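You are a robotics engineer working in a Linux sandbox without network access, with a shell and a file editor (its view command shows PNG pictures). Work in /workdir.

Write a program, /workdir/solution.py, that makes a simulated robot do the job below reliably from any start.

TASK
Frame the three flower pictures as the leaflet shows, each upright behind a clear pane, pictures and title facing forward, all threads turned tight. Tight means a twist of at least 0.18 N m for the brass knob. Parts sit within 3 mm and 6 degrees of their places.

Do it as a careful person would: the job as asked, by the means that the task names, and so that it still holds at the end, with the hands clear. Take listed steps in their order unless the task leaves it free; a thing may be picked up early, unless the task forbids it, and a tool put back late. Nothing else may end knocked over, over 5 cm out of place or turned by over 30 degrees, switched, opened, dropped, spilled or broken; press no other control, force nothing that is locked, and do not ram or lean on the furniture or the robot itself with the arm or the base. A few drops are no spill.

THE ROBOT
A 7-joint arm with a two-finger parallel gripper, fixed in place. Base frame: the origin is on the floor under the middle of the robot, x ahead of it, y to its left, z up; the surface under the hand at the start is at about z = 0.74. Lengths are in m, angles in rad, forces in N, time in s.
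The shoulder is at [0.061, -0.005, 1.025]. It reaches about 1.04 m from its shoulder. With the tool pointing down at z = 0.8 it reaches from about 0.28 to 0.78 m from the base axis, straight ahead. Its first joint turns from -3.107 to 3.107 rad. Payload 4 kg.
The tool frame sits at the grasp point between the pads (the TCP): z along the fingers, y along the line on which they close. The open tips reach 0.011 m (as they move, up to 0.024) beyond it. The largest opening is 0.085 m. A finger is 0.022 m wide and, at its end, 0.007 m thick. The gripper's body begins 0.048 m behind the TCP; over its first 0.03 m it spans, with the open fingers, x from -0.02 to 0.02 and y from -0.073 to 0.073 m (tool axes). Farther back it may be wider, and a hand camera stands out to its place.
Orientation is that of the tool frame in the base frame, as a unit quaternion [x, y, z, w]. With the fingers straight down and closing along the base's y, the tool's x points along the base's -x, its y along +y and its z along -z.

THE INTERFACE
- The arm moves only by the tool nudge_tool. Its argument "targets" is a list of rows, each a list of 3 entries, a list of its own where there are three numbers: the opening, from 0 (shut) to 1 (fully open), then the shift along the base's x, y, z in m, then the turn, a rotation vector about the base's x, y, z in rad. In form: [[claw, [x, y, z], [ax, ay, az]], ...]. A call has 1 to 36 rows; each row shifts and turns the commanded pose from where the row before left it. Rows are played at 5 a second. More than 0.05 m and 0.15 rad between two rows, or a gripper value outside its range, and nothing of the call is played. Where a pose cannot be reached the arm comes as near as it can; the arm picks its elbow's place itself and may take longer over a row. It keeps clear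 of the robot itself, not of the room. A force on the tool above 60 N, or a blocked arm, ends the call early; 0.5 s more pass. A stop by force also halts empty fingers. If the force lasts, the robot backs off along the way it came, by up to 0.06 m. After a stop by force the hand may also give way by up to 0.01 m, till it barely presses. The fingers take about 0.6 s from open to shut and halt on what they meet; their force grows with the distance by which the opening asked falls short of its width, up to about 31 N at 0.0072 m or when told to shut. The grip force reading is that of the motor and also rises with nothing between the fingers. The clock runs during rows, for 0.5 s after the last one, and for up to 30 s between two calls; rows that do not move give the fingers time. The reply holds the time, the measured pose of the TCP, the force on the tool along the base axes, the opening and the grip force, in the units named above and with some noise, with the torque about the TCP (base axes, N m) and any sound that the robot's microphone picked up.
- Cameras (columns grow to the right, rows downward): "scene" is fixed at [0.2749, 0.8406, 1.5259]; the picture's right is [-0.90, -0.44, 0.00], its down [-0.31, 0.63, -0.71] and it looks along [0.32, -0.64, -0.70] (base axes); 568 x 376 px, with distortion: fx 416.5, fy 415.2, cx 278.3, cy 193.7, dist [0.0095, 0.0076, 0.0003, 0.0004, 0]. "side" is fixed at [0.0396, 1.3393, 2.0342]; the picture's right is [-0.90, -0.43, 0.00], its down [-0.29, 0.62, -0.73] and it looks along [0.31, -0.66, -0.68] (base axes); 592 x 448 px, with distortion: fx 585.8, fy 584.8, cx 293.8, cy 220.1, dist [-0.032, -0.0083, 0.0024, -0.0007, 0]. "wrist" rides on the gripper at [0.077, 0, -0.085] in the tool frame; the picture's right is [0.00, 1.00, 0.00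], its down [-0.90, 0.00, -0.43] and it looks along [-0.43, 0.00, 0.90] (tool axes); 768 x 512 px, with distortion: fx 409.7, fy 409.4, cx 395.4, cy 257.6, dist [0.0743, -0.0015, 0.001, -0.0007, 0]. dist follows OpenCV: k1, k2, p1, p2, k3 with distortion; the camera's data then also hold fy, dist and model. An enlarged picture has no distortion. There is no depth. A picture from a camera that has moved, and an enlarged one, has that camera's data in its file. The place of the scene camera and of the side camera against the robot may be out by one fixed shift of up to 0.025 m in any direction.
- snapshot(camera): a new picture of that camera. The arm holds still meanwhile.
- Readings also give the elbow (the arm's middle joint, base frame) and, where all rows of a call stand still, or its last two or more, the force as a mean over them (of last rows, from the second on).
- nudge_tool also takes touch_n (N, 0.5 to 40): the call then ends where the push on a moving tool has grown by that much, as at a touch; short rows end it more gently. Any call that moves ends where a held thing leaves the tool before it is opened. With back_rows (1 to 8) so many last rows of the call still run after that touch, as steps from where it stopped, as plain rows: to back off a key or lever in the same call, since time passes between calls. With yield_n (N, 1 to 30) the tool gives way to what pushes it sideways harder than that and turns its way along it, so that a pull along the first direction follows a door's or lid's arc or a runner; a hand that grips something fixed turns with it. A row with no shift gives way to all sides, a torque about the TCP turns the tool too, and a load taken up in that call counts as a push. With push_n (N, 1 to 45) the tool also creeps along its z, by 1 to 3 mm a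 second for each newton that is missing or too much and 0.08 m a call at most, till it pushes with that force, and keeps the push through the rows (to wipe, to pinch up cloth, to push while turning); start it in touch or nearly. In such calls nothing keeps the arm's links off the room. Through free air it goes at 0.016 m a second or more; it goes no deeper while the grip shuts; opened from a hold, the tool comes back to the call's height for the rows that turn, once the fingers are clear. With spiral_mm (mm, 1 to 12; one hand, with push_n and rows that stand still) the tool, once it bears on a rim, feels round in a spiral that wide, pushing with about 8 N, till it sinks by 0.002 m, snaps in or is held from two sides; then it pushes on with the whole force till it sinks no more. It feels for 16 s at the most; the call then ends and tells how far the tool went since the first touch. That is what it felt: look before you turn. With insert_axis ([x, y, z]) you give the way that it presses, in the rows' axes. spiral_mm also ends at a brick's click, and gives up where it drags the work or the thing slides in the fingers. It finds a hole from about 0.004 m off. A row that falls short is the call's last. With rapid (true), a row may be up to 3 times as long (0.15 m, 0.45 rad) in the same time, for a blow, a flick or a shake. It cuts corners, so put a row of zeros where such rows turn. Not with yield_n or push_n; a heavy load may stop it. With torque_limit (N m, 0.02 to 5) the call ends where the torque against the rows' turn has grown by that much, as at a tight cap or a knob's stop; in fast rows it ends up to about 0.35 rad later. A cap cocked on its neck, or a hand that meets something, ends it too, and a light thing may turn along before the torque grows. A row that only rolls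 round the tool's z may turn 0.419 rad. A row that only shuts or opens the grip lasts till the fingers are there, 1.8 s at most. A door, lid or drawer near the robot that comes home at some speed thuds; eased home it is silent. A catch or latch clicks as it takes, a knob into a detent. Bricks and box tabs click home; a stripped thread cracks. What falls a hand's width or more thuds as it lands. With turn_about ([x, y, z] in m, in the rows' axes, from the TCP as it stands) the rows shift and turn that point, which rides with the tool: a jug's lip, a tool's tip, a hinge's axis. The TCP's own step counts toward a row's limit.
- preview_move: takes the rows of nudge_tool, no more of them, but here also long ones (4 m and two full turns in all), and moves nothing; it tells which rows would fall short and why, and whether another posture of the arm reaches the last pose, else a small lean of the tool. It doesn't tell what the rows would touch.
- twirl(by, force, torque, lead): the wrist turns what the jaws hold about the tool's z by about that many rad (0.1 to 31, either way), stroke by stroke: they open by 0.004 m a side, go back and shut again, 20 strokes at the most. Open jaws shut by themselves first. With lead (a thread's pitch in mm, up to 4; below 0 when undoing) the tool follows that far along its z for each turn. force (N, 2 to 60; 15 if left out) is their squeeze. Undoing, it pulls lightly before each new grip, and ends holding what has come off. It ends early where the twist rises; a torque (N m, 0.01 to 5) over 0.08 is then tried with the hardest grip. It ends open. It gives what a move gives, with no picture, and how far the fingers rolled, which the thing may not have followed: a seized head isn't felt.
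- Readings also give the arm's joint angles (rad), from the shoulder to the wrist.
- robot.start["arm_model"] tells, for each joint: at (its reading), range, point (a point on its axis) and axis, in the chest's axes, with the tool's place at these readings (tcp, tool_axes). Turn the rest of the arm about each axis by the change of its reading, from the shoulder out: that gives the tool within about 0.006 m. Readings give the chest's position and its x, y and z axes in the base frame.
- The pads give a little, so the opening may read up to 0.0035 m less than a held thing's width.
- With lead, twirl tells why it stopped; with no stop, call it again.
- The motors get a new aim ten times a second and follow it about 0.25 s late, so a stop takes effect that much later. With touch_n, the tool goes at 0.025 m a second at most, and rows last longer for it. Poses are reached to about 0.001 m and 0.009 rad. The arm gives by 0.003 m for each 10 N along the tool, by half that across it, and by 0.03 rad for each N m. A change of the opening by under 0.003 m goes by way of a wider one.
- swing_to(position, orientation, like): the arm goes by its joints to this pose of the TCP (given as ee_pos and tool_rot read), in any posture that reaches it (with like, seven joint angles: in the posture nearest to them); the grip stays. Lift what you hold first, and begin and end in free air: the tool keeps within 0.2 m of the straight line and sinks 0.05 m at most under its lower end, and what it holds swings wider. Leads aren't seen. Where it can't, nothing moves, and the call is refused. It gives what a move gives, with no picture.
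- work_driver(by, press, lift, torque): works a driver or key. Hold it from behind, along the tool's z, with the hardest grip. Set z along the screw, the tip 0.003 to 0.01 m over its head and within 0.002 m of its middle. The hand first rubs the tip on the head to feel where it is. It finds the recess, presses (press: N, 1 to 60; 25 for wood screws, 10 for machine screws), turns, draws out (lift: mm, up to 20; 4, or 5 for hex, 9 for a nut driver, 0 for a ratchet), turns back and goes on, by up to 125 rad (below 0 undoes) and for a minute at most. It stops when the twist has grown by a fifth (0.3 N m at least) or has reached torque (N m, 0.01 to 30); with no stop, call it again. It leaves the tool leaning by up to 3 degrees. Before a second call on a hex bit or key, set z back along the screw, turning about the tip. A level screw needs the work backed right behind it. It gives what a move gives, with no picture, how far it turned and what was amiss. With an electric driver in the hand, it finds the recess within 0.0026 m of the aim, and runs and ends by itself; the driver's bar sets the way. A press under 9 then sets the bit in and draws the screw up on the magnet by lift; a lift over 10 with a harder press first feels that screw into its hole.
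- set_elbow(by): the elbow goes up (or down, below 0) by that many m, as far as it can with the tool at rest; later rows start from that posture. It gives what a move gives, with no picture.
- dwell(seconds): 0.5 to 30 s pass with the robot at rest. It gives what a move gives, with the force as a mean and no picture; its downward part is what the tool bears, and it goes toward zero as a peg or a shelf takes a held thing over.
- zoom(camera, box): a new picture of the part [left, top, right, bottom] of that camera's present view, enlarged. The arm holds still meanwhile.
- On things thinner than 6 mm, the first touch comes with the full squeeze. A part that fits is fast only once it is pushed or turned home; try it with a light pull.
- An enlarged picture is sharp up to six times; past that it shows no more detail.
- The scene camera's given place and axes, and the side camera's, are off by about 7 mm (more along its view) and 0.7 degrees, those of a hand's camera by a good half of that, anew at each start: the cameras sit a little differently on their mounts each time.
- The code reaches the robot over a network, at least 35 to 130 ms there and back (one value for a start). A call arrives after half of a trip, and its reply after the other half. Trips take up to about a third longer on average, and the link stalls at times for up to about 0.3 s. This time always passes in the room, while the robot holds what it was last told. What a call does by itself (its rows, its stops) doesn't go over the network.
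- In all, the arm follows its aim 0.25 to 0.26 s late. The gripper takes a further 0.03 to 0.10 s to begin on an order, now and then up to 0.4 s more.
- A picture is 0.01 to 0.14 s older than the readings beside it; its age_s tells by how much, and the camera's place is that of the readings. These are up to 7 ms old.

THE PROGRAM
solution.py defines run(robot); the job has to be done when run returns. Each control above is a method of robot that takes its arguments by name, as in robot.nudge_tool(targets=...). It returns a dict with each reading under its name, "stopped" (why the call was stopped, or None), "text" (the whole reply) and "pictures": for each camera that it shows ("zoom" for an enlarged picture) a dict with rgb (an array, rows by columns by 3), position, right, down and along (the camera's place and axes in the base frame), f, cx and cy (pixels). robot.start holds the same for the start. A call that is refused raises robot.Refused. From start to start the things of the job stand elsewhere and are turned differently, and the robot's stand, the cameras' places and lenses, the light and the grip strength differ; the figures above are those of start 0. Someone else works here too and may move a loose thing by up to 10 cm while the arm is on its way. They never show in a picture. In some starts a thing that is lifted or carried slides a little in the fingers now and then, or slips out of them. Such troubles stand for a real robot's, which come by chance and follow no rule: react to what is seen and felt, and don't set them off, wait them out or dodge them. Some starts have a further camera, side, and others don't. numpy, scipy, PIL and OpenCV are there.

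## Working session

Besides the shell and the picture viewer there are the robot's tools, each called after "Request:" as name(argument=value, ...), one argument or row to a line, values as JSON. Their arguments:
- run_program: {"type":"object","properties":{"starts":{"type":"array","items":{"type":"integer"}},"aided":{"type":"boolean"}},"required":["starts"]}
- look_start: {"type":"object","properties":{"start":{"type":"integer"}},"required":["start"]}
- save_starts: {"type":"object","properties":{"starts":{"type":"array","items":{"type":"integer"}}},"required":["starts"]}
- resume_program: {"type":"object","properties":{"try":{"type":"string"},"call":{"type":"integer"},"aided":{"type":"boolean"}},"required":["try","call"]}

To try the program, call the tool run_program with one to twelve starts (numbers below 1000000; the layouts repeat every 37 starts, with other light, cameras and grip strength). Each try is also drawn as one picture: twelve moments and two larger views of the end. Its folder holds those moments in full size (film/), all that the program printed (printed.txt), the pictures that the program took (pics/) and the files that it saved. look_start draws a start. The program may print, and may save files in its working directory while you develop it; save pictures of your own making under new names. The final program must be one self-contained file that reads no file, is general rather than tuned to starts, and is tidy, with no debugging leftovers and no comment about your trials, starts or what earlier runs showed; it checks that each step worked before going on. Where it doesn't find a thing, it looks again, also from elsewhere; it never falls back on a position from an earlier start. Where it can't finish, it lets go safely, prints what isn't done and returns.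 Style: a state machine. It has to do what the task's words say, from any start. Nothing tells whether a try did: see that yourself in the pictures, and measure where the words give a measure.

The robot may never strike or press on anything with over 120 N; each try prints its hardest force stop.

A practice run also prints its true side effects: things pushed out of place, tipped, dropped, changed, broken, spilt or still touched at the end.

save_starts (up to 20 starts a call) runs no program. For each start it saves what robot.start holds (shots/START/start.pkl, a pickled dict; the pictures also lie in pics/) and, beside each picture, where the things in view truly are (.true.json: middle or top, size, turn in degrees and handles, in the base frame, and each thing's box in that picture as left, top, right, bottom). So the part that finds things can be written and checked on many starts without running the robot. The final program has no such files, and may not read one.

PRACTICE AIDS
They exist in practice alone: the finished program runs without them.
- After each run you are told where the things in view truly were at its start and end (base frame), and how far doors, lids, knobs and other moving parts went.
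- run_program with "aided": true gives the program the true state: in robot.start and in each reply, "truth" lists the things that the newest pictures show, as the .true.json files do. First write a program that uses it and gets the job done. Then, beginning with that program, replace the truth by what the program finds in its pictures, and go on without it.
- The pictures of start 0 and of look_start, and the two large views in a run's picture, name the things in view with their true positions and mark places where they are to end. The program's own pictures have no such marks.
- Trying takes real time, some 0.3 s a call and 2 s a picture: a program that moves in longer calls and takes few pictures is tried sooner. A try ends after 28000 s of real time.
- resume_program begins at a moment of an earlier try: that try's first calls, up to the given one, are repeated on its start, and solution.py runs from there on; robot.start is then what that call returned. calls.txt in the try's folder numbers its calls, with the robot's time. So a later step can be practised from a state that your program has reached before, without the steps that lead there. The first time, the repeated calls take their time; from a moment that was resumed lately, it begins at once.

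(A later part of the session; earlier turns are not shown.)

```bash
cd /workdir && sed -n 420,580p src/g_job.py; cat src/d_arm.py
```

```text
                self.aside = self.aside + self.offset() * (1, 1, 0)
            self.lower(-0.003, 5, 0.002)
        return self.release if self.offset()[2] < 0.019 else self.try_again

    def try_again(self):
        """Lifts the part off the rim that it met, and aims a little to the side."""
        t = self.transfer
        self.foot_in_doubt |= t.place is not None
        self.lift(self.above(max(t.entry + 0.02, self.offset()[2] + 0.01)))
        if self.misses + 1 == len(DITHER):
            raise Setback(f"the {t.part.kind.name} does not go in")
        self.misses += 1
        along, across = np.array(DITHER[self.misses]) * (3 if t.part.kind is RAIL else 1)
        closing = self.arm.pose[:3, 1]
        self.aside = along * np.cross(Z, closing) + across * closing
        return self.align

    def release(self):
        arm, t = self.arm, self.transfer
        arm.grip(t.grasp.opening)
        t.part.pose, t.part.place, self.held = t.target, t.place, None
        arm.move(backed(arm.pose, STANDOFF), step=0.025)
        return self.verify

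    def verify(self):
        """Sees whether the part sits where it was put, and whether the foot has stayed."""
        room, t, view = self.room, self.transfer, self.arm.look()
        seen, share = room.fit_upright(t.part.kind, t.target, [view], t.part)
        foot, foot_share = room.fit_foot([view], [0.004, 0.002, 0.001, 0.001])
        slid = max(np.linalg.norm(apply(foot, y * Y) - apply(room.foot, y * Y)) for y in (-ROD_Y, ROD_Y))
        note("put", share, off(t.target, seen), "foot", foot_share, off(room.foot, foot), slid)
        self.foot_in_doubt |= slid > 0.0015 or foot_share < 0.4
        if share < 0.5 or distance(seen, t.target) > 0.003:
            self.lose(t.part)
            raise Setback(f"the {t.part.kind.name} is not where it was put")
        self.troubles.pop()
        return self.choose

    # Turning a knob.

    def start_thread(self):
        """Gives the knob its first turn and tries whether the thread has taken it."""
        arm, t = self.arm, self.transfer
        self.thread, before = Thread(arm, t.target, THREAD_START), arm.wrist_angle
        self.thread.turn_down()
        if self.thread.has_taken():
            t.part.pose, t.part.place, self.held = t.target, t.place, None
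            return self.screw
        arm.roll(arm.wrist_angle - before)
        arm.grip(0.0)
        return self.try_again

    def screw(self):
        """One long stroke with a light grip, which cannot harm the thread."""
        self.thread.wind_back(Thread.SWEEP)
        stopped = self.thread.turn_down()
        return self.tighten if stopped or self.thread.height < -0.0004 else self.screw

    def tighten(self):
        """One short stroke with the hardest grip, in which the twist is measured."""
        twist_reached = self.thread.tighten()
        self.check_hold()
        if twist_reached >= TIGHT:
            self.tight.append(self.transfer.place)
            return self.release
        self.efforts += 1
        if self.efforts > MOST_EFFORTS:
            raise Setback("the knob does not get tight")
        return self.tighten if twist_reached > 0.08 else self.screw

    def reach_for_knob(self):
        """Comes back to a knob that sits on its rod and is not tight yet."""
        arm, room, place = self.arm, self.room, self.open_places()[0]
        part, target = next(part for part in room.parts if part.place is place), room.target(place)
        indices = Planner(arm, room, part, self.troubles).endings(place)[0]
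        if len(indices) == 0:
            raise Setback("there is no way to reach the knob")
        grasp = KNOB.grasps[indices[0]]
        self.transfer, arm.claw = Transfer(part, pose(), grasp, target, place, 0.0, 0.0), grasp.opening
        tool = shifted(target, 0.003 * Z) @ grasp.tool
        self.troubles.append(tool)
        arm.travel(backed(tool, STANDOFF), room.obstacles(), then=[tool])
        seen, share = room.fit_upright(KNOB, shifted(target, 0.003 * Z), [arm.look()], part)
        height = np.clip(seen[2, 3] - target[2, 3], 0, 0.006) if share > SEEN else 0.003
        self.take(shifted(target, height * Z) @ grasp.tool)
        self.thread = Thread(arm, target, height)
        return self.screw

    # When a step has failed.

    def recover(self):
        """Puts down what is held, or gets the hand clear and looks again."""
        arm, t = self.arm, self.transfer
        if self.room is None or self.room.tint is None:
            return self.locate
        if self.held is not None and self.holding():
            return self.park
        if self.held is not None:
            t.part.pose, self.held = arm.pose @ self.held, None
            self.lose(*self.room.loose_near(t.part))
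        self.foot_in_doubt |= arm.wary
        self.clear_hand()
        return self.choose

    def park(self):
        """Makes a free spot the held part's target."""
        t = self.transfer
        self.lift(self.hanging_free(self.arm.pose, 0.01))
        spot = Planner(self.arm, self.room, t.part, self.troubles, [replace(t.grasp, tool=inverse(self.held))]).parking()
        if spot is None:
            raise Setback(f"there is no room for the {t.part.kind.name}")
        t.target, t.place, t.fall = spot, None, 0.0
        return self.carry

    def clear_hand(self):
        """Opens the fingers if they are shut and takes the hand up out of the things."""
        arm = self.arm
        if arm.claw < arm.opening - 0.0005:
            arm.grip(min(FULL_OPENING, arm.opening + 0.016))
        if not hand(arm.opening).at(arm.pose).clear_of(self.room.obstacles(), 0.02):
            arm.play(arm.rows([backed(arm.pose, 0.05)]), touch_n=15)
        lowest = hand(arm.opening).at(arm.pose).corners()[..., 2].min() - self.room.board[2, 3]
        if lowest < 0.14:
            arm.play(arm.rows([shifted(arm.pose, (0.14 - lowest) * Z)]), touch_n=15)

    # The end.

    def inspect(self):
        """Looks at the finished frame from the front, with the hand well clear of it."""
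        room = self.room
        views = self.look_at(room.foot, FRAME_LOOKS)
        faults = []
        for part in room.parts:
            if part.kind in FRONTS:
                matches = room.fronts_at(part.pose, views, part)
                note("inspect", part.kind.name, [round(float(m), 2) for m in matches.values()])
                faults += [part.kind.name] * (max(matches, key=matches.get) is not part.kind)
            elif part.kind is not PANE:
                seen, share = room.fit_upright(part.kind, part.pose, views, part)
                note("inspect", part.kind.name, share, off(part.pose, seen))
                faults += [part.kind.name] * (share < 0.4 or distance(seen, part.pose) > 0.003)
        print("The frame is built." + (f" Not seen in place at the end: {', '.join(faults)}." if faults else ""))
        return None

    def give_up(self):
        """Sets down what is still held, lets go and tells what is left."""
        arm, room = self.arm, self.room
        if self.held is not None and self.holding():
            arm.play(arm.rows([shifted(arm.pose, (room.board[2, 3] - arm.pose[2, 3]) * Z)]), touch_n=4)
        if room:
            self.clear_hand()
        print(f"Stopped: {self.reason}. Not done:", ", ".join(place.kind.name for place in (self.open_places() if room else PLACES)))
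        return None


def run(robot):
    Job(robot).run()
# ---------------------------------------------------------------------------------- the arm

FORWARD = np.diag([1.0, -1.0, -1.0])    # fingers down, the camera on the side away from the robot

JOINT_AXES = np.array([Z, Y, -Z, Y, -Z, Y, -Z])
FULL_RANGE = np.array([3.0, 2.15, 3.0, 2.53, 3.0, 2.04, 3.05])
EASY_RANGE = np.array([2.2, 1.5, 1.4, 2.53, 2.4, 2.04, 3.0])
ALOFT_RANGE = np.array([(-1.3, 0.25, 0, 1.25, -2.4, -1.2, -2.6), (1.3, 0.25, 0, 1.25, 2.4, 1.2, 2.6)])


class Setback(Exception):
    """A step that did not work; the job looks again and tries anew."""


def berth(body, obstacles, *ends):
    """The gap to keep on a way between these poses."""
    gap = min(0.02, 0.7 * body.at(ends).gap(obstacles))
    return min(gap, 1.5 * gap - 0.0005)


class Arm:
    def __init__(self, robot):
        self.robot = robot
        self.read(robot.start)
        self.claw = self.opening
        self.mount = np.zeros(6)
        self.offsets = []
        self.last_view = None
        self.wary = False           # set once the arm has met something where it expected free air
        model, chest = robot.start["arm_model"], np.array(robot.start["chest position"])
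        shoulder, elbow, wrist = (np.array(model["point"][i]) for i in (1, 3, 5))
        self.shoulder = chest + np.array([*model["point"][0][:2], shoulder[2]])
        self.upper_arm, self.forearm = np.linalg.norm(elbow - shoulder), np.linalg.norm(wrist - elbow)
        self.hand_length = np.linalg.norm(model["tcp"] - wrist)
        self.lengths = (0, self.upper_arm, 0, self.forearm, 0, self.hand_length, 0)

    def read(self, reply):
        self.reply = reply
        self.pose = pose(reply["ee_pos"], Rotation.from_quat(reply["tool_rot"]).as_matrix())
        self.opening = float(np.clip(reply["opening"], 0, FULL_OPENING))
        return reply.get("stopped")

    def look(self):
        """A picture of the wrist camera, placed in the frame of the arm's own readings."""
        picture = self.robot.snapshot(camera="wrist")["pictures"]["wrist"]
        view = View(picture, self.mount, self.opening)
        self.offsets.append(self.pose[:3, 3] - view.tool[:3, 3])
        view.given = shifted(view.given, np.median(self.offsets, axis=0))
        self.last_view = view
        return view

    # The arm's joints and reach, to about a centimetre.

    @property
    def joints(self):
        return np.array(self.reply["joint angles"])

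    def links(self, joints):
        """The poses of the seven links' far ends, the last being the tool's."""
        poses = [pose(self.shoulder)]
        for by, axis, length in zip(joints + (0, 0, 0, 0, 0, 0, np.pi), JOINT_AXES, self.lengths):
            poses.append(poses[-1] @ twist(np.r_[0, 0, 0, by * axis]) @ pose(length * Z))
        return np.array(poses[1:])

    def postures(self, tool):
        """The two sets of joint angles that reach a pose with the elbow on top, the less wound one first."""
        wrist = tool[:3, 3] - self.hand_length * tool[:3, 2] - self.shoulder
        elbow = np.arccos(np.clip((wrist @ wrist - self.upper_arm ** 2 - self.forearm ** 2)
                                  / (2 * self.upper_arm * self.forearm), -1, 1))
        lean = np.arctan2(np.hypot(*wrist[:2]), wrist[2]) \
            - np.arctan2(self.forearm * np.sin(elbow), self.upper_arm + self.forearm * np.cos(elbow))
        joints = np.array([np.arctan2(wrist[1], wrist[0]), lean, 0, elbow, 0, 0, 0])
        rest = self.links(joints)[3, :3, :3].T @ tool[:3, :3]
        joints[4:] = -np.arctan2(rest[1, 2], rest[0, 2]), np.arccos(np.clip(rest[2, 2], -1, 1)), -np.arctan2(-rest[2, 1], rest[2, 0])
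        flipped = np.r_[joints[:4], joints[4:] * (1, -1, 1) - np.pi * np.sign(joints[4:]) * (1, 0, 1)]
        return sorted((joints, flipped), key=lambda option: np.max(np.abs(option[4:]) / EASY_RANGE[4:]))

    def winding(self, poses):
        """How far each joint would be wound in following these poses; the arm takes the least motion for each step."""
        joints, most = self.joints, np.zeros(7)
        for before, after in itertools.pairwise([self.pose, *poses]):
            step = np.r_[after[:3, 3] - before[:3, 3], turn_between(before, after)]
            count = int(np.linalg.norm(step * (5, 5, 5, 1, 1, 1)) / 0.08) + 1
            for _ in range(count):
                links = self.links(joints)
                axes = np.einsum("nij,nj->ni", links[:, :3, :3], JOINT_AXES)
                levers = links[-1, :3, 3] - np.vstack([self.shoulder, links[:-1, :3, 3]])
                joints = joints + np.linalg.lstsq(np.c_[np.cross(axes, levers), axes].T, step / count, rcond=None)[0]
            most = np.maximum(most, np.abs(joints))
        return most

    def strain(self, tools):
        """For an array of poses: about 0 where they are easy, more near the arm's limits, endless beyond them."""
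        wrist = tools[..., :3, 3] - self.hand_length * tools[..., :3, 2] - self.shoulder
        span, radius = np.linalg.norm(wrist, axis=-1), np.linalg.norm(wrist[..., :2], axis=-1)
        cosine = (span ** 2 + self.forearm ** 2 - self.upper_arm ** 2) / (2 * span * self.forearm)
        slope = (np.arctan2(wrist[..., 2], radius) - np.arccos(np.clip(cosine, -1, 1)))[..., None]
        outward = unit(wrist * (1, 1, 0))
        forearm = outward * np.cos(slope) + Z * np.sin(slope)
        bend = np.arccos(np.clip(np.sum(forearm * tools[..., :3, 2], -1), -1, 1))
        roll = np.arccos(np.clip(np.sum(tools[..., :3, 0] * unit(outward + Z), -1), -1, 1))
        longest = self.upper_arm + self.forearm
        margin = np.min([(span - 0.262) / 0.05, (longest - 0.012 - span) / 0.03, (radius - 0.22) / 0.05,
                         (1.92 - bend) / 0.3], axis=0)
        return np.where(margin > 0, np.clip(1 - margin, 0, 1) + 0.8 * np.clip(roll - 1.5, 0, None), np.inf)

    # Moves.

    def rows(self, poses, step=0.045, swing=0.14):
        rows, before = [], self.pose
        for after in poses:
            shift, spin = after[:3, 3] - before[:3, 3], turn_between(before, after)
            count = int(max(1, np.ceil(np.linalg.norm(shift) / step), np.ceil(np.linalg.norm(spin) / swing)))
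            rows += [self.row(shift / count, spin / count)] * count
            before = after
        return rows

    def row(self, shift=(0, 0, 0), spin=(0, 0, 0)):
        return [float(np.clip(self.claw / FULL_OPENING, 0, 1)), [float(v) for v in shift], [float(v) for v in spin]]

    def play(self, rows, **options):
        """Gives why the rows ended early, or None."""
        for first in range(0, len(rows), 36):
            stopped = self.read(self.robot.nudge_tool(targets=rows[first:first + 36], **options))
            if stopped:
                return stopped
        return None

    def can_follow(self, poses):
        picked = np.unique(np.linspace(0, len(poses) - 1, 36).round().astype(int))
        rows = self.rows([poses[i] for i in picked], step=4, swing=4)
        try:
            return "fall short" not in self.robot.preview_move(targets=rows)["text"]
        except self.robot.Refused:
            return False

    def go(self, poses, step=0.045):
        """Through free air, along straight lines, as far as the arm gets."""
        stopped = self.play(self.rows(poses, step) + [self.row()], **(dict(touch_n=15) if self.wary else {}))
        if stopped:
            self.wary |= "left the tool" not in stopped
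            raise Setback(f"the arm was {stopped}")

    def move(self, *poses, step=0.045):
        self.go(poses, step)
        self.expect(poses[-1])

    def expect(self, tool):
        if distance(self.pose, tool) > 0.008 or angle(self.pose, tool) > 0.06:
            raise Setback("the arm fell short")

    def aimed(self, tool, point):
        """The pose that puts a point of the tool frame where tool would; turns within the joints' play are left out."""
        if angle(self.pose, tool) > 0.012:
            return tool
        return shifted(self.pose, apply(tool, point) - apply(self.pose, point))

    def feel(self, tool, force, step=0.005, point=np.zeros(3)):
        """Goes slowly to a pose, and tells whether it met something on the way."""
        met = bool(self.play(self.rows([self.aimed(tool, point)], step), touch_n=force))
        if not met:
            self.expect(tool)
        return met

    def close_in(self, tool, back, stops, point=np.zeros(3)):
        """Feels towards tool from the direction back and aims anew at each stop, so that no joint has to reverse."""
        return any(self.feel(shifted(tool, stop * back), 6, point=point) for stop in stops)

    def grip(self, opening):
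        self.claw = opening
        self.play([self.row()] * 2)

    def roll(self, by, step=0.4, shift=np.zeros(3), **options):
        """Turns the tool about its own z; gives why that ended early, or None."""
        count = int(np.ceil(abs(by) / step))
        return self.play([self.row(shift / count, self.pose[:3, 2] * by / count)] * count, **options)

    @property
    def wrist_angle(self):
        return self.joints[6]

    def swing(self, goal):
        """Goes by the joints to these angles, in as few stages as the arm accepts, or as far as it does."""
        for stages in (1, 2, 4):
            try:
                for joints in np.linspace(self.joints, goal, stages + 1)[1:]:
                    tool = self.links(joints)[-1]
                    if self.read(self.robot.swing_to(position=tool[:3, 3].tolist(), like=joints.tolist(),
                                                     orientation=Rotation.from_matrix(tool[:3, :3]).as_quat().tolist())):
                        raise Setback("the arm was stopped while it swung round")
                return
            except self.robot.Refused:
                continue

    def rise(self, obstacles=NO_BOXES, load=NO_BOXES):
        """Raises the whole arm about the shoulder, till the hand and its load can swing above everything."""
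        body, height = self.body(load), 0.06 + np.linalg.norm(load.corners(), axis=2).max(initial=0)
        for lift in (0, 0.04, 0.08, 0.12):
            start = shifted(self.pose, lift * Z - self.shoulder)
            out = start[:3, 3]
            degrees = np.degrees(np.arcsin(min(0.9, height / np.linalg.norm(out))) - np.arcsin(unit(out)[2]))
            poses = [shifted(self.pose, up * Z) for up in np.arange(0.02, lift + 0.01, 0.02)]
            poses += [shifted(turn(unit(np.cross(out, Z)), by) @ start, self.shoulder) for by in np.arange(2, degrees + 2, 2)]
            if not poses:
                return
            if body.at(poses).clear_of(obstacles, berth(body, obstacles, self.pose)):
                self.go(poses[1::2] or poses)
                break
        if self.pose[2, 3] < self.shoulder[2] + height - 0.05:
            raise Setback("the arm cannot rise")

    def body(self, load):
        return hand(max(self.claw, self.opening)) + load

    def way(self, goal, joints, body, obstacles):
        """A low free way to goal along which the joints would turn evenly to these angles, as poses, or None."""
        start, margin = self.joints, berth(body, obstacles, self.pose, goal)
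        errors = [np.r_[end[:3, 3] - tool[:3, 3], turn_between(tool, end)]
                  for end, tool in ((self.pose, self.links(start)[-1]), (goal, self.links(joints)[-1]))]
        for rise, pull in sorted(itertools.product((0, 0.03, 0.06, 0.1, 0.15, 0.22), (0, 0.06, -0.06, 0.14)),
                                 key=lambda bend: bend[0] + abs(bend[1])):
            count = int(np.max(np.abs(joints - start) * (18, 16, 8, 16, 8, 10, 8)) + 50 * rise) + 2
            poses = []
            for s in np.linspace(0, 1, 2 * count + 1)[1:]:
                along = s * s * (3 - 2 * s) if rise else s
                tool, error = self.links(start + along * (joints - start))[-1], errors[0] + along * (errors[1] - errors[0])
                bend = 4 * s * (1 - s) * (rise * Z - pull * unit((tool[:3, 3] - self.shoulder) * (1, 1, 0)))
                poses.append(pose(tool[:3, 3] + error[:3] + bend, rotation_of(error[3:]) @ tool[:3, :3]))
            if np.isfinite(self.strain(np.array(poses))).all() and body.at(poses).clear_of(obstacles, margin):
                return poses[1::2]
        return None

    def travel(self, goal, obstacles, load=NO_BOXES, then=()):
        """Goes to goal round the obstacles, in a posture from which the poses in then can be followed."""
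        postures = self.postures(goal)
        for fresh in (None, *postures, np.zeros(7)):
            if fresh is not None:
                self.rise(obstacles, load)
                self.swing(np.clip(fresh, *ALOFT_RANGE))
                postures = sorted(postures, key=lambda joints: np.abs(joints - self.joints).sum())
            for joints in postures:
                way = self.way(goal, joints, self.body(load), obstacles)
                if way and np.all(self.winding([*way, *then]) < (EASY_RANGE if fresh is None else FULL_RANGE)) \
                        and self.can_follow([*way, *then]):
                    return self.move(*way)
        raise Setback("there is no way for the arm")
```

```bash
cd /workdir && cat src/a_geometry.py src/b_shapes.py
```

```text
"""Builds the standing frame: posts, pictures, panes, top rail, knobs and title plate.

Poses are 4 x 4 matrices in the base frame unless said otherwise. The foot's frame has its origin
under the middle of its row of rods, x to the back, y to the left and z up. The board's frame is
that of the foot where the foot belongs, and a part's frame has these same axes when the part sits
in its place.
"""
import copy
import functools
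import itertools
from collections import Counter
from dataclasses import dataclass, replace

import cv2
import numpy as np
from scipy.spatial.transform import Rotation

X, Y, Z = np.eye(3)


# ---------------------------------------------------------------------------------- poses

def unit(v):
    return v / np.maximum(np.linalg.norm(v, axis=-1, keepdims=True), 1e-12)


def pose(position=(0, 0, 0), rotation=None):
    matrix = np.eye(4)
    matrix[:3, 3] = position
    if rotation is not None:
        matrix[:3, :3] = rotation
    return matrix


def rotation_of(vector):
    return cv2.Rodrigues(np.asarray(vector, float))[0]


def turn(axis, degrees):
    return pose(rotation=rotation_of(np.radians(degrees) * axis))


def twist(six):
    return pose(six[:3], rotation_of(six[3:]))


def inverse(a):
    return pose(-a[:3, :3].T @ a[:3, 3], a[:3, :3].T)


def apply(a, points):
    return points @ a[:3, :3].T + a[:3, 3]


def shifted(a, by):
    return pose(a[:3, 3] + by, a[:3, :3])


def turn_between(a, b):
    return Rotation.from_matrix(b[:3, :3] @ a[:3, :3].T).as_rotvec()


def distance(a, b):
    return float(np.linalg.norm(b[:3, 3] - a[:3, 3]))


def angle(a, b):
    return float(np.linalg.norm(turn_between(a, b)))


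# ---------------------------------------------------------------------------------- boxes

@dataclass
class Boxes:
    """Oriented boxes: middles (n, 3), axes in columns (n, 3, 3) and half sizes (n, 3)."""
    middle: np.ndarray
    axes: np.ndarray
    half: np.ndarray

    @staticmethod
    def spanning(*spans):
        """From (x0, x1, y0, y1, z0, z1) for each box."""
        s = np.array(spans, float).reshape(-1, 3, 2)
        return Boxes(s.mean(2), np.tile(np.eye(3), (len(s), 1, 1)), np.abs(s[..., 1] - s[..., 0]) / 2)

    @staticmethod
    def of_size(size):
        return Boxes(np.zeros((1, 3)), np.eye(3)[None], np.array([size]) / 2)

    def __add__(self, other):
        return Boxes(np.vstack([self.middle, other.middle]), np.vstack([self.axes, other.axes]),
                     np.vstack([self.half, other.half]))

    def __getitem__(self, which):
        return Boxes(self.middle[which], self.axes[which], self.half[which])

    def at(self, poses):
        """The boxes moved to a pose, or to each of several."""
        a = np.reshape(poses, (-1, 1, 4, 4))
        middle = (a[..., :3, :3] @ self.middle[..., None])[..., 0] + a[..., :3, 3]
        return Boxes(middle.reshape(-1, 3), (a[..., :3, :3] @ self.axes).reshape(-1, 3, 3), np.tile(self.half, (len(a), 1)))

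    def grown(self, by):
        return Boxes(self.middle, self.axes, np.maximum(self.half + by, 1e-4))

    def corners(self):
        signs = np.array(list(itertools.product((-1, 1), repeat=3)))
        return self.middle[:, None] + np.einsum("nij,nkj->nki", self.axes, signs * self.half[:, None])

    def hide(self, eye, points):
        """Which points lie behind or inside a box, seen from the eye."""
        starts = np.einsum("nij,ni->nj", self.axes, eye - self.middle)[..., None]
        rays = self.axes.transpose(0, 2, 1) @ (points - eye).T + 1e-12
        middles, halves = -starts / rays, self.half[..., None] / np.abs(rays)
        enter, leave = (middles - halves).max(1), (middles + halves).min(1)
        return np.any((enter < leave) & (enter < 1) & (enter > 0), axis=0)

    def gap(self, other, most=0.03):
        """The least gap to other boxes, up to most, by separating axes; below 0 where they overlap."""
        offset = other.middle[None] - self.middle[:, None]
        mine, theirs = (np.einsum("nij,nj->ni", np.abs(b.axes), b.half) for b in (self, other))
        i, j = np.nonzero((np.abs(offset) - mine[:, None] - theirs).max(2) < most)
        if len(i) == 0:
            return most
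        a, b = self.axes[i].transpose(0, 2, 1), other.axes[j].transpose(0, 2, 1)
        across = a[:, :, None, [1, 2, 0]] * b[:, None, :, [2, 0, 1]] - a[:, :, None, [2, 0, 1]] * b[:, None, :, [1, 2, 0]]
        axes = np.concatenate([a, b, unit(across.reshape(-1, 9, 3) + 1e-9)], 1)
        apart = np.abs(axes @ offset[i, j][..., None]) - np.abs(axes @ self.axes[i]) @ self.half[i][..., None] \
            - np.abs(axes @ other.axes[j]) @ other.half[j][..., None]
        return min(most, float(apart.max(1).min()))

    def clear_of(self, other, margin):
        return self.gap(other, margin) >= margin


NO_BOXES = Boxes.spanning()


# ---------------------------------------------------------------------------------- outlines
# An outline has one row for each point: place (3), tangent (3) and the radius by which a round
# surface stands off that place, to the left or the right as seen.

def line(a, b, step=0.004, radius=0.0):
    a, b = np.array(a, float), np.array(b, float)
    count = max(2, round(np.linalg.norm(b - a) / step))
    points = a + (np.arange(count)[:, None] + 0.5) / count * (b - a)
    return np.c_[points, np.tile(unit(b - a), (count, 1)), np.full(count, radius)]


def circle(middle, radius, count=16):
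    t = np.arange(count) * 2 * np.pi / count
    return np.c_[middle + radius * np.c_[np.cos(t), np.sin(t), 0 * t], -np.sin(t), np.cos(t), 0 * t, 0 * t]


def rectangle(x0, x1, y0, y1, z, step=0.004):
    corners = [(x0, y0, z), (x1, y0, z), (x1, y1, z), (x0, y1, z)]
    return np.vstack([line(corners[i - 1], corners[i], step) for i in range(4)])


def cuboid(size, step=0.004):
    x, y, z = np.array(size) / 2
    return np.vstack([rectangle(-x, x, -y, y, s * z, step) for s in (-1, 1)]
                     + [line((s * x, t * y, -z), (s * x, t * y, z), step) for s in (-1, 1) for t in (-1, 1)])


def cylinder(x, y, z0, z1, radius, step=0.004):
    return np.vstack([line((x, y, z0), (x, y, z1), step, s * radius) for s in (-1, 1)])


# ---------------------------------------------------------------------------------- the hand

FULL_OPENING = 0.085
CAMERA = pose((0.0769, 0, -0.0845), np.column_stack([Y, unit(np.array([-0.902, 0, -0.431])),
                                                   unit(np.array([-0.431, 0, 0.902]))]))


def tip_reach(opening):
    """How far the finger tips stand beyond the TCP."""
    return np.sqrt(0.05715 ** 2 - (opening / 2 - 0.005) ** 2) - 0.0321


@functools.lru_cache(64)
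def hand(opening, spare=0.0):
    """The gripper with its camera, in the tool frame, with room to spare round all but the finger tips."""
    tip, half, fingers, links = tip_reach(opening), opening / 2, [], []
    for s in (-1, 1):
        fingers += [(-0.011, 0.011, s * half, s * (half + 0.0075), tip - 0.038, tip),
                    (-0.009, 0.009, s * half, s * (half + 0.0135), tip - 0.040, tip - 0.007)]
        links += [(-0.020, 0.020, s * (half + 0.001 + spare), s * (half + 0.034), tip - 0.070, tip - 0.036)]
    knuckle = 0.062 + 0.165 * opening
    return Boxes.spanning(*fingers) + Boxes.spanning(
        *links, (-0.020, 0.020, -knuckle, knuckle, -0.100, -0.047),
        (-0.038, 0.038, -0.038, 0.038, -0.260, -0.075),
        (-0.055, -0.031, -0.017, 0.017, -0.124, -0.084),
        (0.066, 0.099, -0.022, 0.022, -0.137, -0.087),
        (0.000, 0.079, -0.045, 0.045, -0.173, -0.137),
        (-0.055, 0.055, -0.055, 0.055, -0.370, -0.260)).grown(spare)


def finger_outline(opening):
    """The edges of the pads that the wrist camera sees, in the tool frame."""
    tip, half, lines = tip_reach(opening), opening / 2, []
    for s in (-1, 1):
        inner, outer = s * (half + 0.0015), s * (half + 0.0068)
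        lines += [line((0.011, y, tip - 0.036), (0.011, y, tip - 0.008), 0.003) for y in (inner, outer)]
        lines += [line((x, inner + s * 0.001, z), (x, outer - s * 0.001, z), 0.0008)
                  for x, z in ((0.011, tip - 0.038), (0.0095, tip - 0.0015))]
        lines += [line((-0.011, s * half, tip - 0.02), (-0.011, s * half, tip - 0.006), 0.003),
                  line((-0.006, s * half, tip), (0.006, s * half, tip), 0.003)]
    return np.vstack(lines)


# ---------------------------------------------------------------------------------- board, foot and leaflet

@dataclass(eq=False)
class Shape:
    outline: np.ndarray
    solid: Boxes


def stand_spans(stands, half_length, height):
    return [(x - 0.008, x + 0.008, y - half_length, y + half_length, 0, height) for x, y in stands]


def tops(spans):
    return np.vstack([rectangle(*span[:4], span[5]) for span in spans])


BOARD_SPAN = (-0.230, 0.110, -0.410, 0.410)
TABLE_LEVEL = -0.012
GROUND = Boxes.spanning((-0.8, 0.8, -1, 1, -0.1, TABLE_LEVEL), (*BOARD_SPAN, TABLE_LEVEL, 0))
TALL_STANDS = [(-0.18, 0.27), (-0.07, 0.34), (0.04, 0.26), (-0.04, -0.29), (0.015, -0.29), (0.07, -0.29)]
LOW_STANDS = [(-0.18, 0.10)]
STAND_SPANS = stand_spans(TALL_STANDS, 0.045, 0.014) + stand_spans(LOW_STANDS, 0.040, 0.007)
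STANDS = Boxes.spanning(*STAND_SPANS)
BOARD_EDGE = rectangle(*BOARD_SPAN, -0.0003, 0.01)
BOARD = Shape(np.vstack([BOARD_EDGE, tops(STAND_SPANS)]), NO_BOXES)

FOOT_SPAN = (-0.0498, 0.0338, -0.1695, 0.1695)
ROD_Y, ROD_TOP, PIN_Y, PIN_TOP, ROD_RADIUS = 0.144, 0.158, 0.048, 0.090, 0.003
RODS = [(s * y, top) for s in (-1, 1) for y, top in ((ROD_Y, ROD_TOP), (PIN_Y, PIN_TOP))]
SLOT_X = -0.038
RIB_SPANS = [(s * 0.0157, s * 0.020, -0.16, 0.16, 0.02, 0.0257) for s in (-1, 1)] \
    + [(SLOT_X - 0.006, SLOT_X + 0.006, -0.04, 0.04, 0.02, 0.026)]
FOOT_BODY = Boxes.spanning((*FOOT_SPAN, 0, 0.02), *RIB_SPANS,
                           *[(-ROD_RADIUS, ROD_RADIUS, y - ROD_RADIUS, y + ROD_RADIUS, 0, top) for y, top in RODS])
PLAIN_FOOT = Shape(np.vstack([rectangle(*FOOT_SPAN, 0.019)]
                             + [cylinder(0, y, 0.03, top - 0.01, ROD_RADIUS) for y, top in RODS]),
                   Boxes.spanning((*FOOT_SPAN, 0, 0.0188)))
FOOT = Shape(np.vstack([PLAIN_FOOT.outline, tops(RIB_SPANS)]
                       + [cylinder(0, y, top - 0.009, top - 0.002, ROD_RADIUS, 0.001) for y, top in RODS]
                       + [circle(np.array([0, y, top]), 0.002, 8) for y, top in RODS]), PLAIN_FOOT.solid)
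PLAIN_FIXTURE = Shape(np.vstack([PLAIN_FOOT.outline, BOARD_EDGE]), FOOT.solid)
FIXTURE = Shape(np.vstack([FOOT.outline, BOARD.outline]), FOOT.solid)

LEAFLET_SPAN = (0.0, 0.297, -0.21, 0.21)    # x runs up the page from the middle of its lower edge
LEAFLET_LEAN = pose((0, 0, -0.005)) @ turn(Y, -60)
LEAFLET = Shape(rectangle(*LEAFLET_SPAN, 0, 0.01), Boxes.spanning((*LEAFLET_SPAN, -0.1, -0.001)))


# ---------------------------------------------------------------------------------- the parts

HALF_TURNS = [pose(), turn(Z, 180), turn(Y, 180), turn(X, 180)]


@dataclass(eq=False)
class Grasp:
    tool: np.ndarray        # the tool's pose in the part's frame
    width: float
    tilt: float             # degrees between the fingers and the part's down, above 0 with the camera on top
    cost: float
    play: float = 0.016     # by which the fingers open wider than the part

    @property
    def opening(self):
        return min(FULL_OPENING, self.width + self.play)


@dataclass(eq=False)
class Kind(Shape):
    name: str
    stuff: str
    size: np.ndarray
    grasps: list
    tilts: tuple            # pairs of tilt and cost for setting the part in; low where the camera sees its lower end
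    alike: list             # the turns that leave the part as it is
    lies: list              # the turns in which it can lie on the board
    stands: list = ()       # where on the board it can stand in a slot instead
    slot_depth: float = 0.0
    fall: float = 0.0       # how far it may slide into its place when let go

    def tilt_cost(self, grasp):
        return np.interp(grasp.tilt, *zip(*self.tilts), left=np.inf, right=np.inf)

    @property
    def lower_end(self):
        return -self.size[2] / 2 * Z


def grasps_across(closing, width, points, depths=((0.007, 0.0), (0.003, 0.5))):
    """Grasps all round a closing axis: the pads reach by each depth beyond each point. Both come with a cost."""
    grasps = []
    for degrees, side in itertools.product(range(-180, 180, 5), (1, -1)):
        rotation = turn(side * closing, degrees)[:3, :3] @ np.column_stack([np.cross(Z, side * closing),
                                                                            side * closing, -Z])
        tilt = round(np.degrees(np.arctan2(rotation[2, 0], -rotation[2, 2])))
        for (point, cost), (depth, extra) in itertools.product(points, depths):
            tool = pose(point - (tip_reach(width) - depth) * rotation[:, 2], rotation)
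            grasps.append(Grasp(tool, width, tilt, cost + extra))
    return grasps


def block(name, stuff, size, outlines, **fields):
    return Kind(np.vstack(outlines), Boxes.of_size(size), name, stuff, np.array(size), **fields)


def sheet(name, stuff, width, height, margin=0.0, **fields):
    """A thin upright part, held by its side edges near the top. The print on its front leaves a margin."""
    outline = cuboid((0.003, width, height), 0.003)
    outline[outline[:, 0] < -0.00149, 1] *= 1 - 2 * margin / width
    ends = (1, -1) if len(fields["alike"]) > 1 else (1,)
    points = [(end * (height / 2 - down) * Z, cost) for end in ends
              for down, cost in ((0.005, 0), (0.001, 0.4), (-0.002, 0.9))]
    return block(name, stuff, (0.003, width, height), [outline], grasps=grasps_across(Y, width, points, ((0.007, 0.0),)),
                 lies=[turn(Y, 90)], **fields)


def knob():
    head, neck = 0.0126, 0.0075
    outline = np.vstack([circle(0.015 * Z, 0.006, 12), circle(0.0115 * Z, head, 24), circle(0.0025 * Z, head, 24),
                         circle(-0.015 * Z, neck), cylinder(0, 0, 0.0025, 0.0115, head, 0.003),
                         cylinder(0, 0, -0.015, -0.002, neck, 0.003)])
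    spokes = Boxes.spanning(*[(-0.92 * r, 0.92 * r, -0.38 * r, 0.38 * r, z0, z1)
                              for r, z0, z1 in ((head, 0.0025, 0.0115), (neck, -0.015, 0.0145))])
    spins = [turn(Z, degrees) for degrees in range(0, 360, 30)]
    grasps = [Grasp(spin @ g.tool, g.width, g.tilt, g.cost) for spin in spins[:6]
              for g in grasps_across(Y, 0.025, [(0.006 * Z, 0)])]
    return Kind(outline, spokes.at([turn(Z, degrees) for degrees in (0, 45, 90, 135)]), "knob", "brass",
                np.array([0.025, 0.025, 0.030]), grasps, tilts=((-20, 1.5), (-10, 0.3), (0, 0), (10, 0.3), (20, 1.5)),
                alike=spins, lies=[pose(), turn(Y, 72)])


POST_POINTS = [(z * Z, cost) for z, cost in ((0.042, 0), (0.02, 0.3), (0, 0.5), (-0.02, 0.3), (-0.042, 0))]
POST = block("post", "walnut", (0.028, 0.022, 0.114), alike=HALF_TURNS,
             lies=[pose(), turn(X, 90), turn(X, 90) @ turn(Z, 90)],
             grasps=grasps_across(Y, 0.022, POST_POINTS) + grasps_across(X, 0.028, POST_POINTS),
             tilts=((-50, 1.5), (-20, 0.7), (0, 0.2), (15, 0.2), (25, 0.8), (45, 0.8), (55, 0), (65, 0), (75, 0.8), (90, 2)),
             outlines=[cuboid((0.028, 0.014, 0.114), 0.002)] + [circle(s * 0.057 * Z, 0.0035) for s in (-1, 1)]
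             + [line((x, y, -0.053), (x, y, 0.053), 0.003) for x in (-0.014, 0.014) for y in (-0.011, 0.011)])
TALL_SHEET = dict(width=0.081, height=0.112, stands=TALL_STANDS, slot_depth=0.014, fall=0.055,
                  tilts=((-45, 1.2), (-15, 0.6), (0, 0.4), (15, 0.2), (25, 0.2), (35, 1.5), (50, 1.5), (55, 0.2), (60, 0), (70, 0.8)))
FERN, ROSE, POPPY = (sheet(f"{name} picture", "card", alike=[pose()], margin=0.0006, **TALL_SHEET)
                     for name in ("fern", "rose", "poppy"))
PANE = sheet("pane", "acrylic", alike=HALF_TURNS, **TALL_SHEET)
PLATE = sheet("title plate", "brass", 0.070, 0.022, alike=[pose()], stands=LOW_STANDS, slot_depth=0.007,
              tilts=((25, 2), (45, 0.5), (55, 0), (65, 0), (75, 1)))
RAIL = block("top rail", "walnut", (0.032, 0.324, 0.014), alike=HALF_TURNS[:2], lies=[pose()],
             grasps=grasps_across(X, 0.032, [((0, y, 0.003), 12 * abs(y)) for y in (0, -0.03, 0.03, -0.06, 0.06)],
                                  ((0.006, 0.0), (0.002, 0.2), (-0.002, 0.4), (-0.005, 1.0))),
             tilts=((-45, 3), (30, 3), (45, 1.5), (55, 0)),
             outlines=[cuboid((0.032, 0.324, 0.014), 0.003)] + [circle(np.array([0, s * ROD_Y, 0.007]), 0.0043) for s in (-1, 1)])
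KNOB = knob()

# The pictures' fronts in 6 x 5 patches: warmth, then purple, from top to bottom and from one side to the middle.
FRONTS = {kind: np.take(front, (0, 1, 2, 1, 0), axis=2).transpose(1, 2, 0) / 10 for kind, front in (
    (FERN, (((-3, -4, -8), (-3, -5, -7), (-3, -6, -6), (-3, -6, -6), (-3, -6, -5), (-2, -4, -3)),
            ((2, 0, -7), (2, -2, -6), (2, -4, -4), (1, -5, -4), (0, -5, -2), (1, -2, -1)))),
    (ROSE, (((3, 0, -1), (4, -1, 0), (4, -1, 0), (4, 1, -1), (4, 2, 1), (3, 2, -3)),
            ((-3, 4, 7), (-3, 9, 10), (-3, 9, 10), (-4, 3, 7), (-5, -9, -3), (-3, -6, -4)))),
    (POPPY, (((-8, 2, 4), (-7, 8, 7), (-4, 9, 8), (-7, -2, 8), (-7, -6, -6), (-6, -7, -6)),
             ((-2, -2, 0), (-1, 0, 5), (-2, 0, 6), (-2, -1, -1), (-2, -6, -2), (-1, -4, -4)))))}


@dataclass(eq=False)
class Place:
    """Where a part goes, in the foot's frame; entry is how far above it the part begins to engage."""
    kind: Kind
    pose: np.ndarray
    entry: float

    def seats(self, target, where):
        """Whether a part at this pose has gone in; a knob has once it sits on its thread."""
        return np.all(np.abs(where - target)[:3, 3] < (0.003, 0.003, 0.008 if self.kind is KNOB else 0.003))


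BAYS = (0.096, 0.0, -0.096)     # from the viewer's left
PLACES = ([Place(POST, pose((0, y, 0.077)), top - 0.02) for y, top in sorted(RODS, reverse=True)]
          + [Place(kind, pose((0.0065, y, 0.076)), 0.114) for kind, y in zip((FERN, ROSE, POPPY), BAYS)]
          + [Place(PANE, pose((-0.0065, y, 0.076)), 0.114) for y in BAYS]
          + [Place(RAIL, pose((0, 0, 0.141)), ROD_TOP - 0.134)]
          + [Place(KNOB, pose((0, s * ROD_Y, 0.163)), ROD_TOP - 0.148) for s in (1, -1)]
          + [Place(PLATE, pose((SLOT_X, 0, 0.031)), 0.006)])
```

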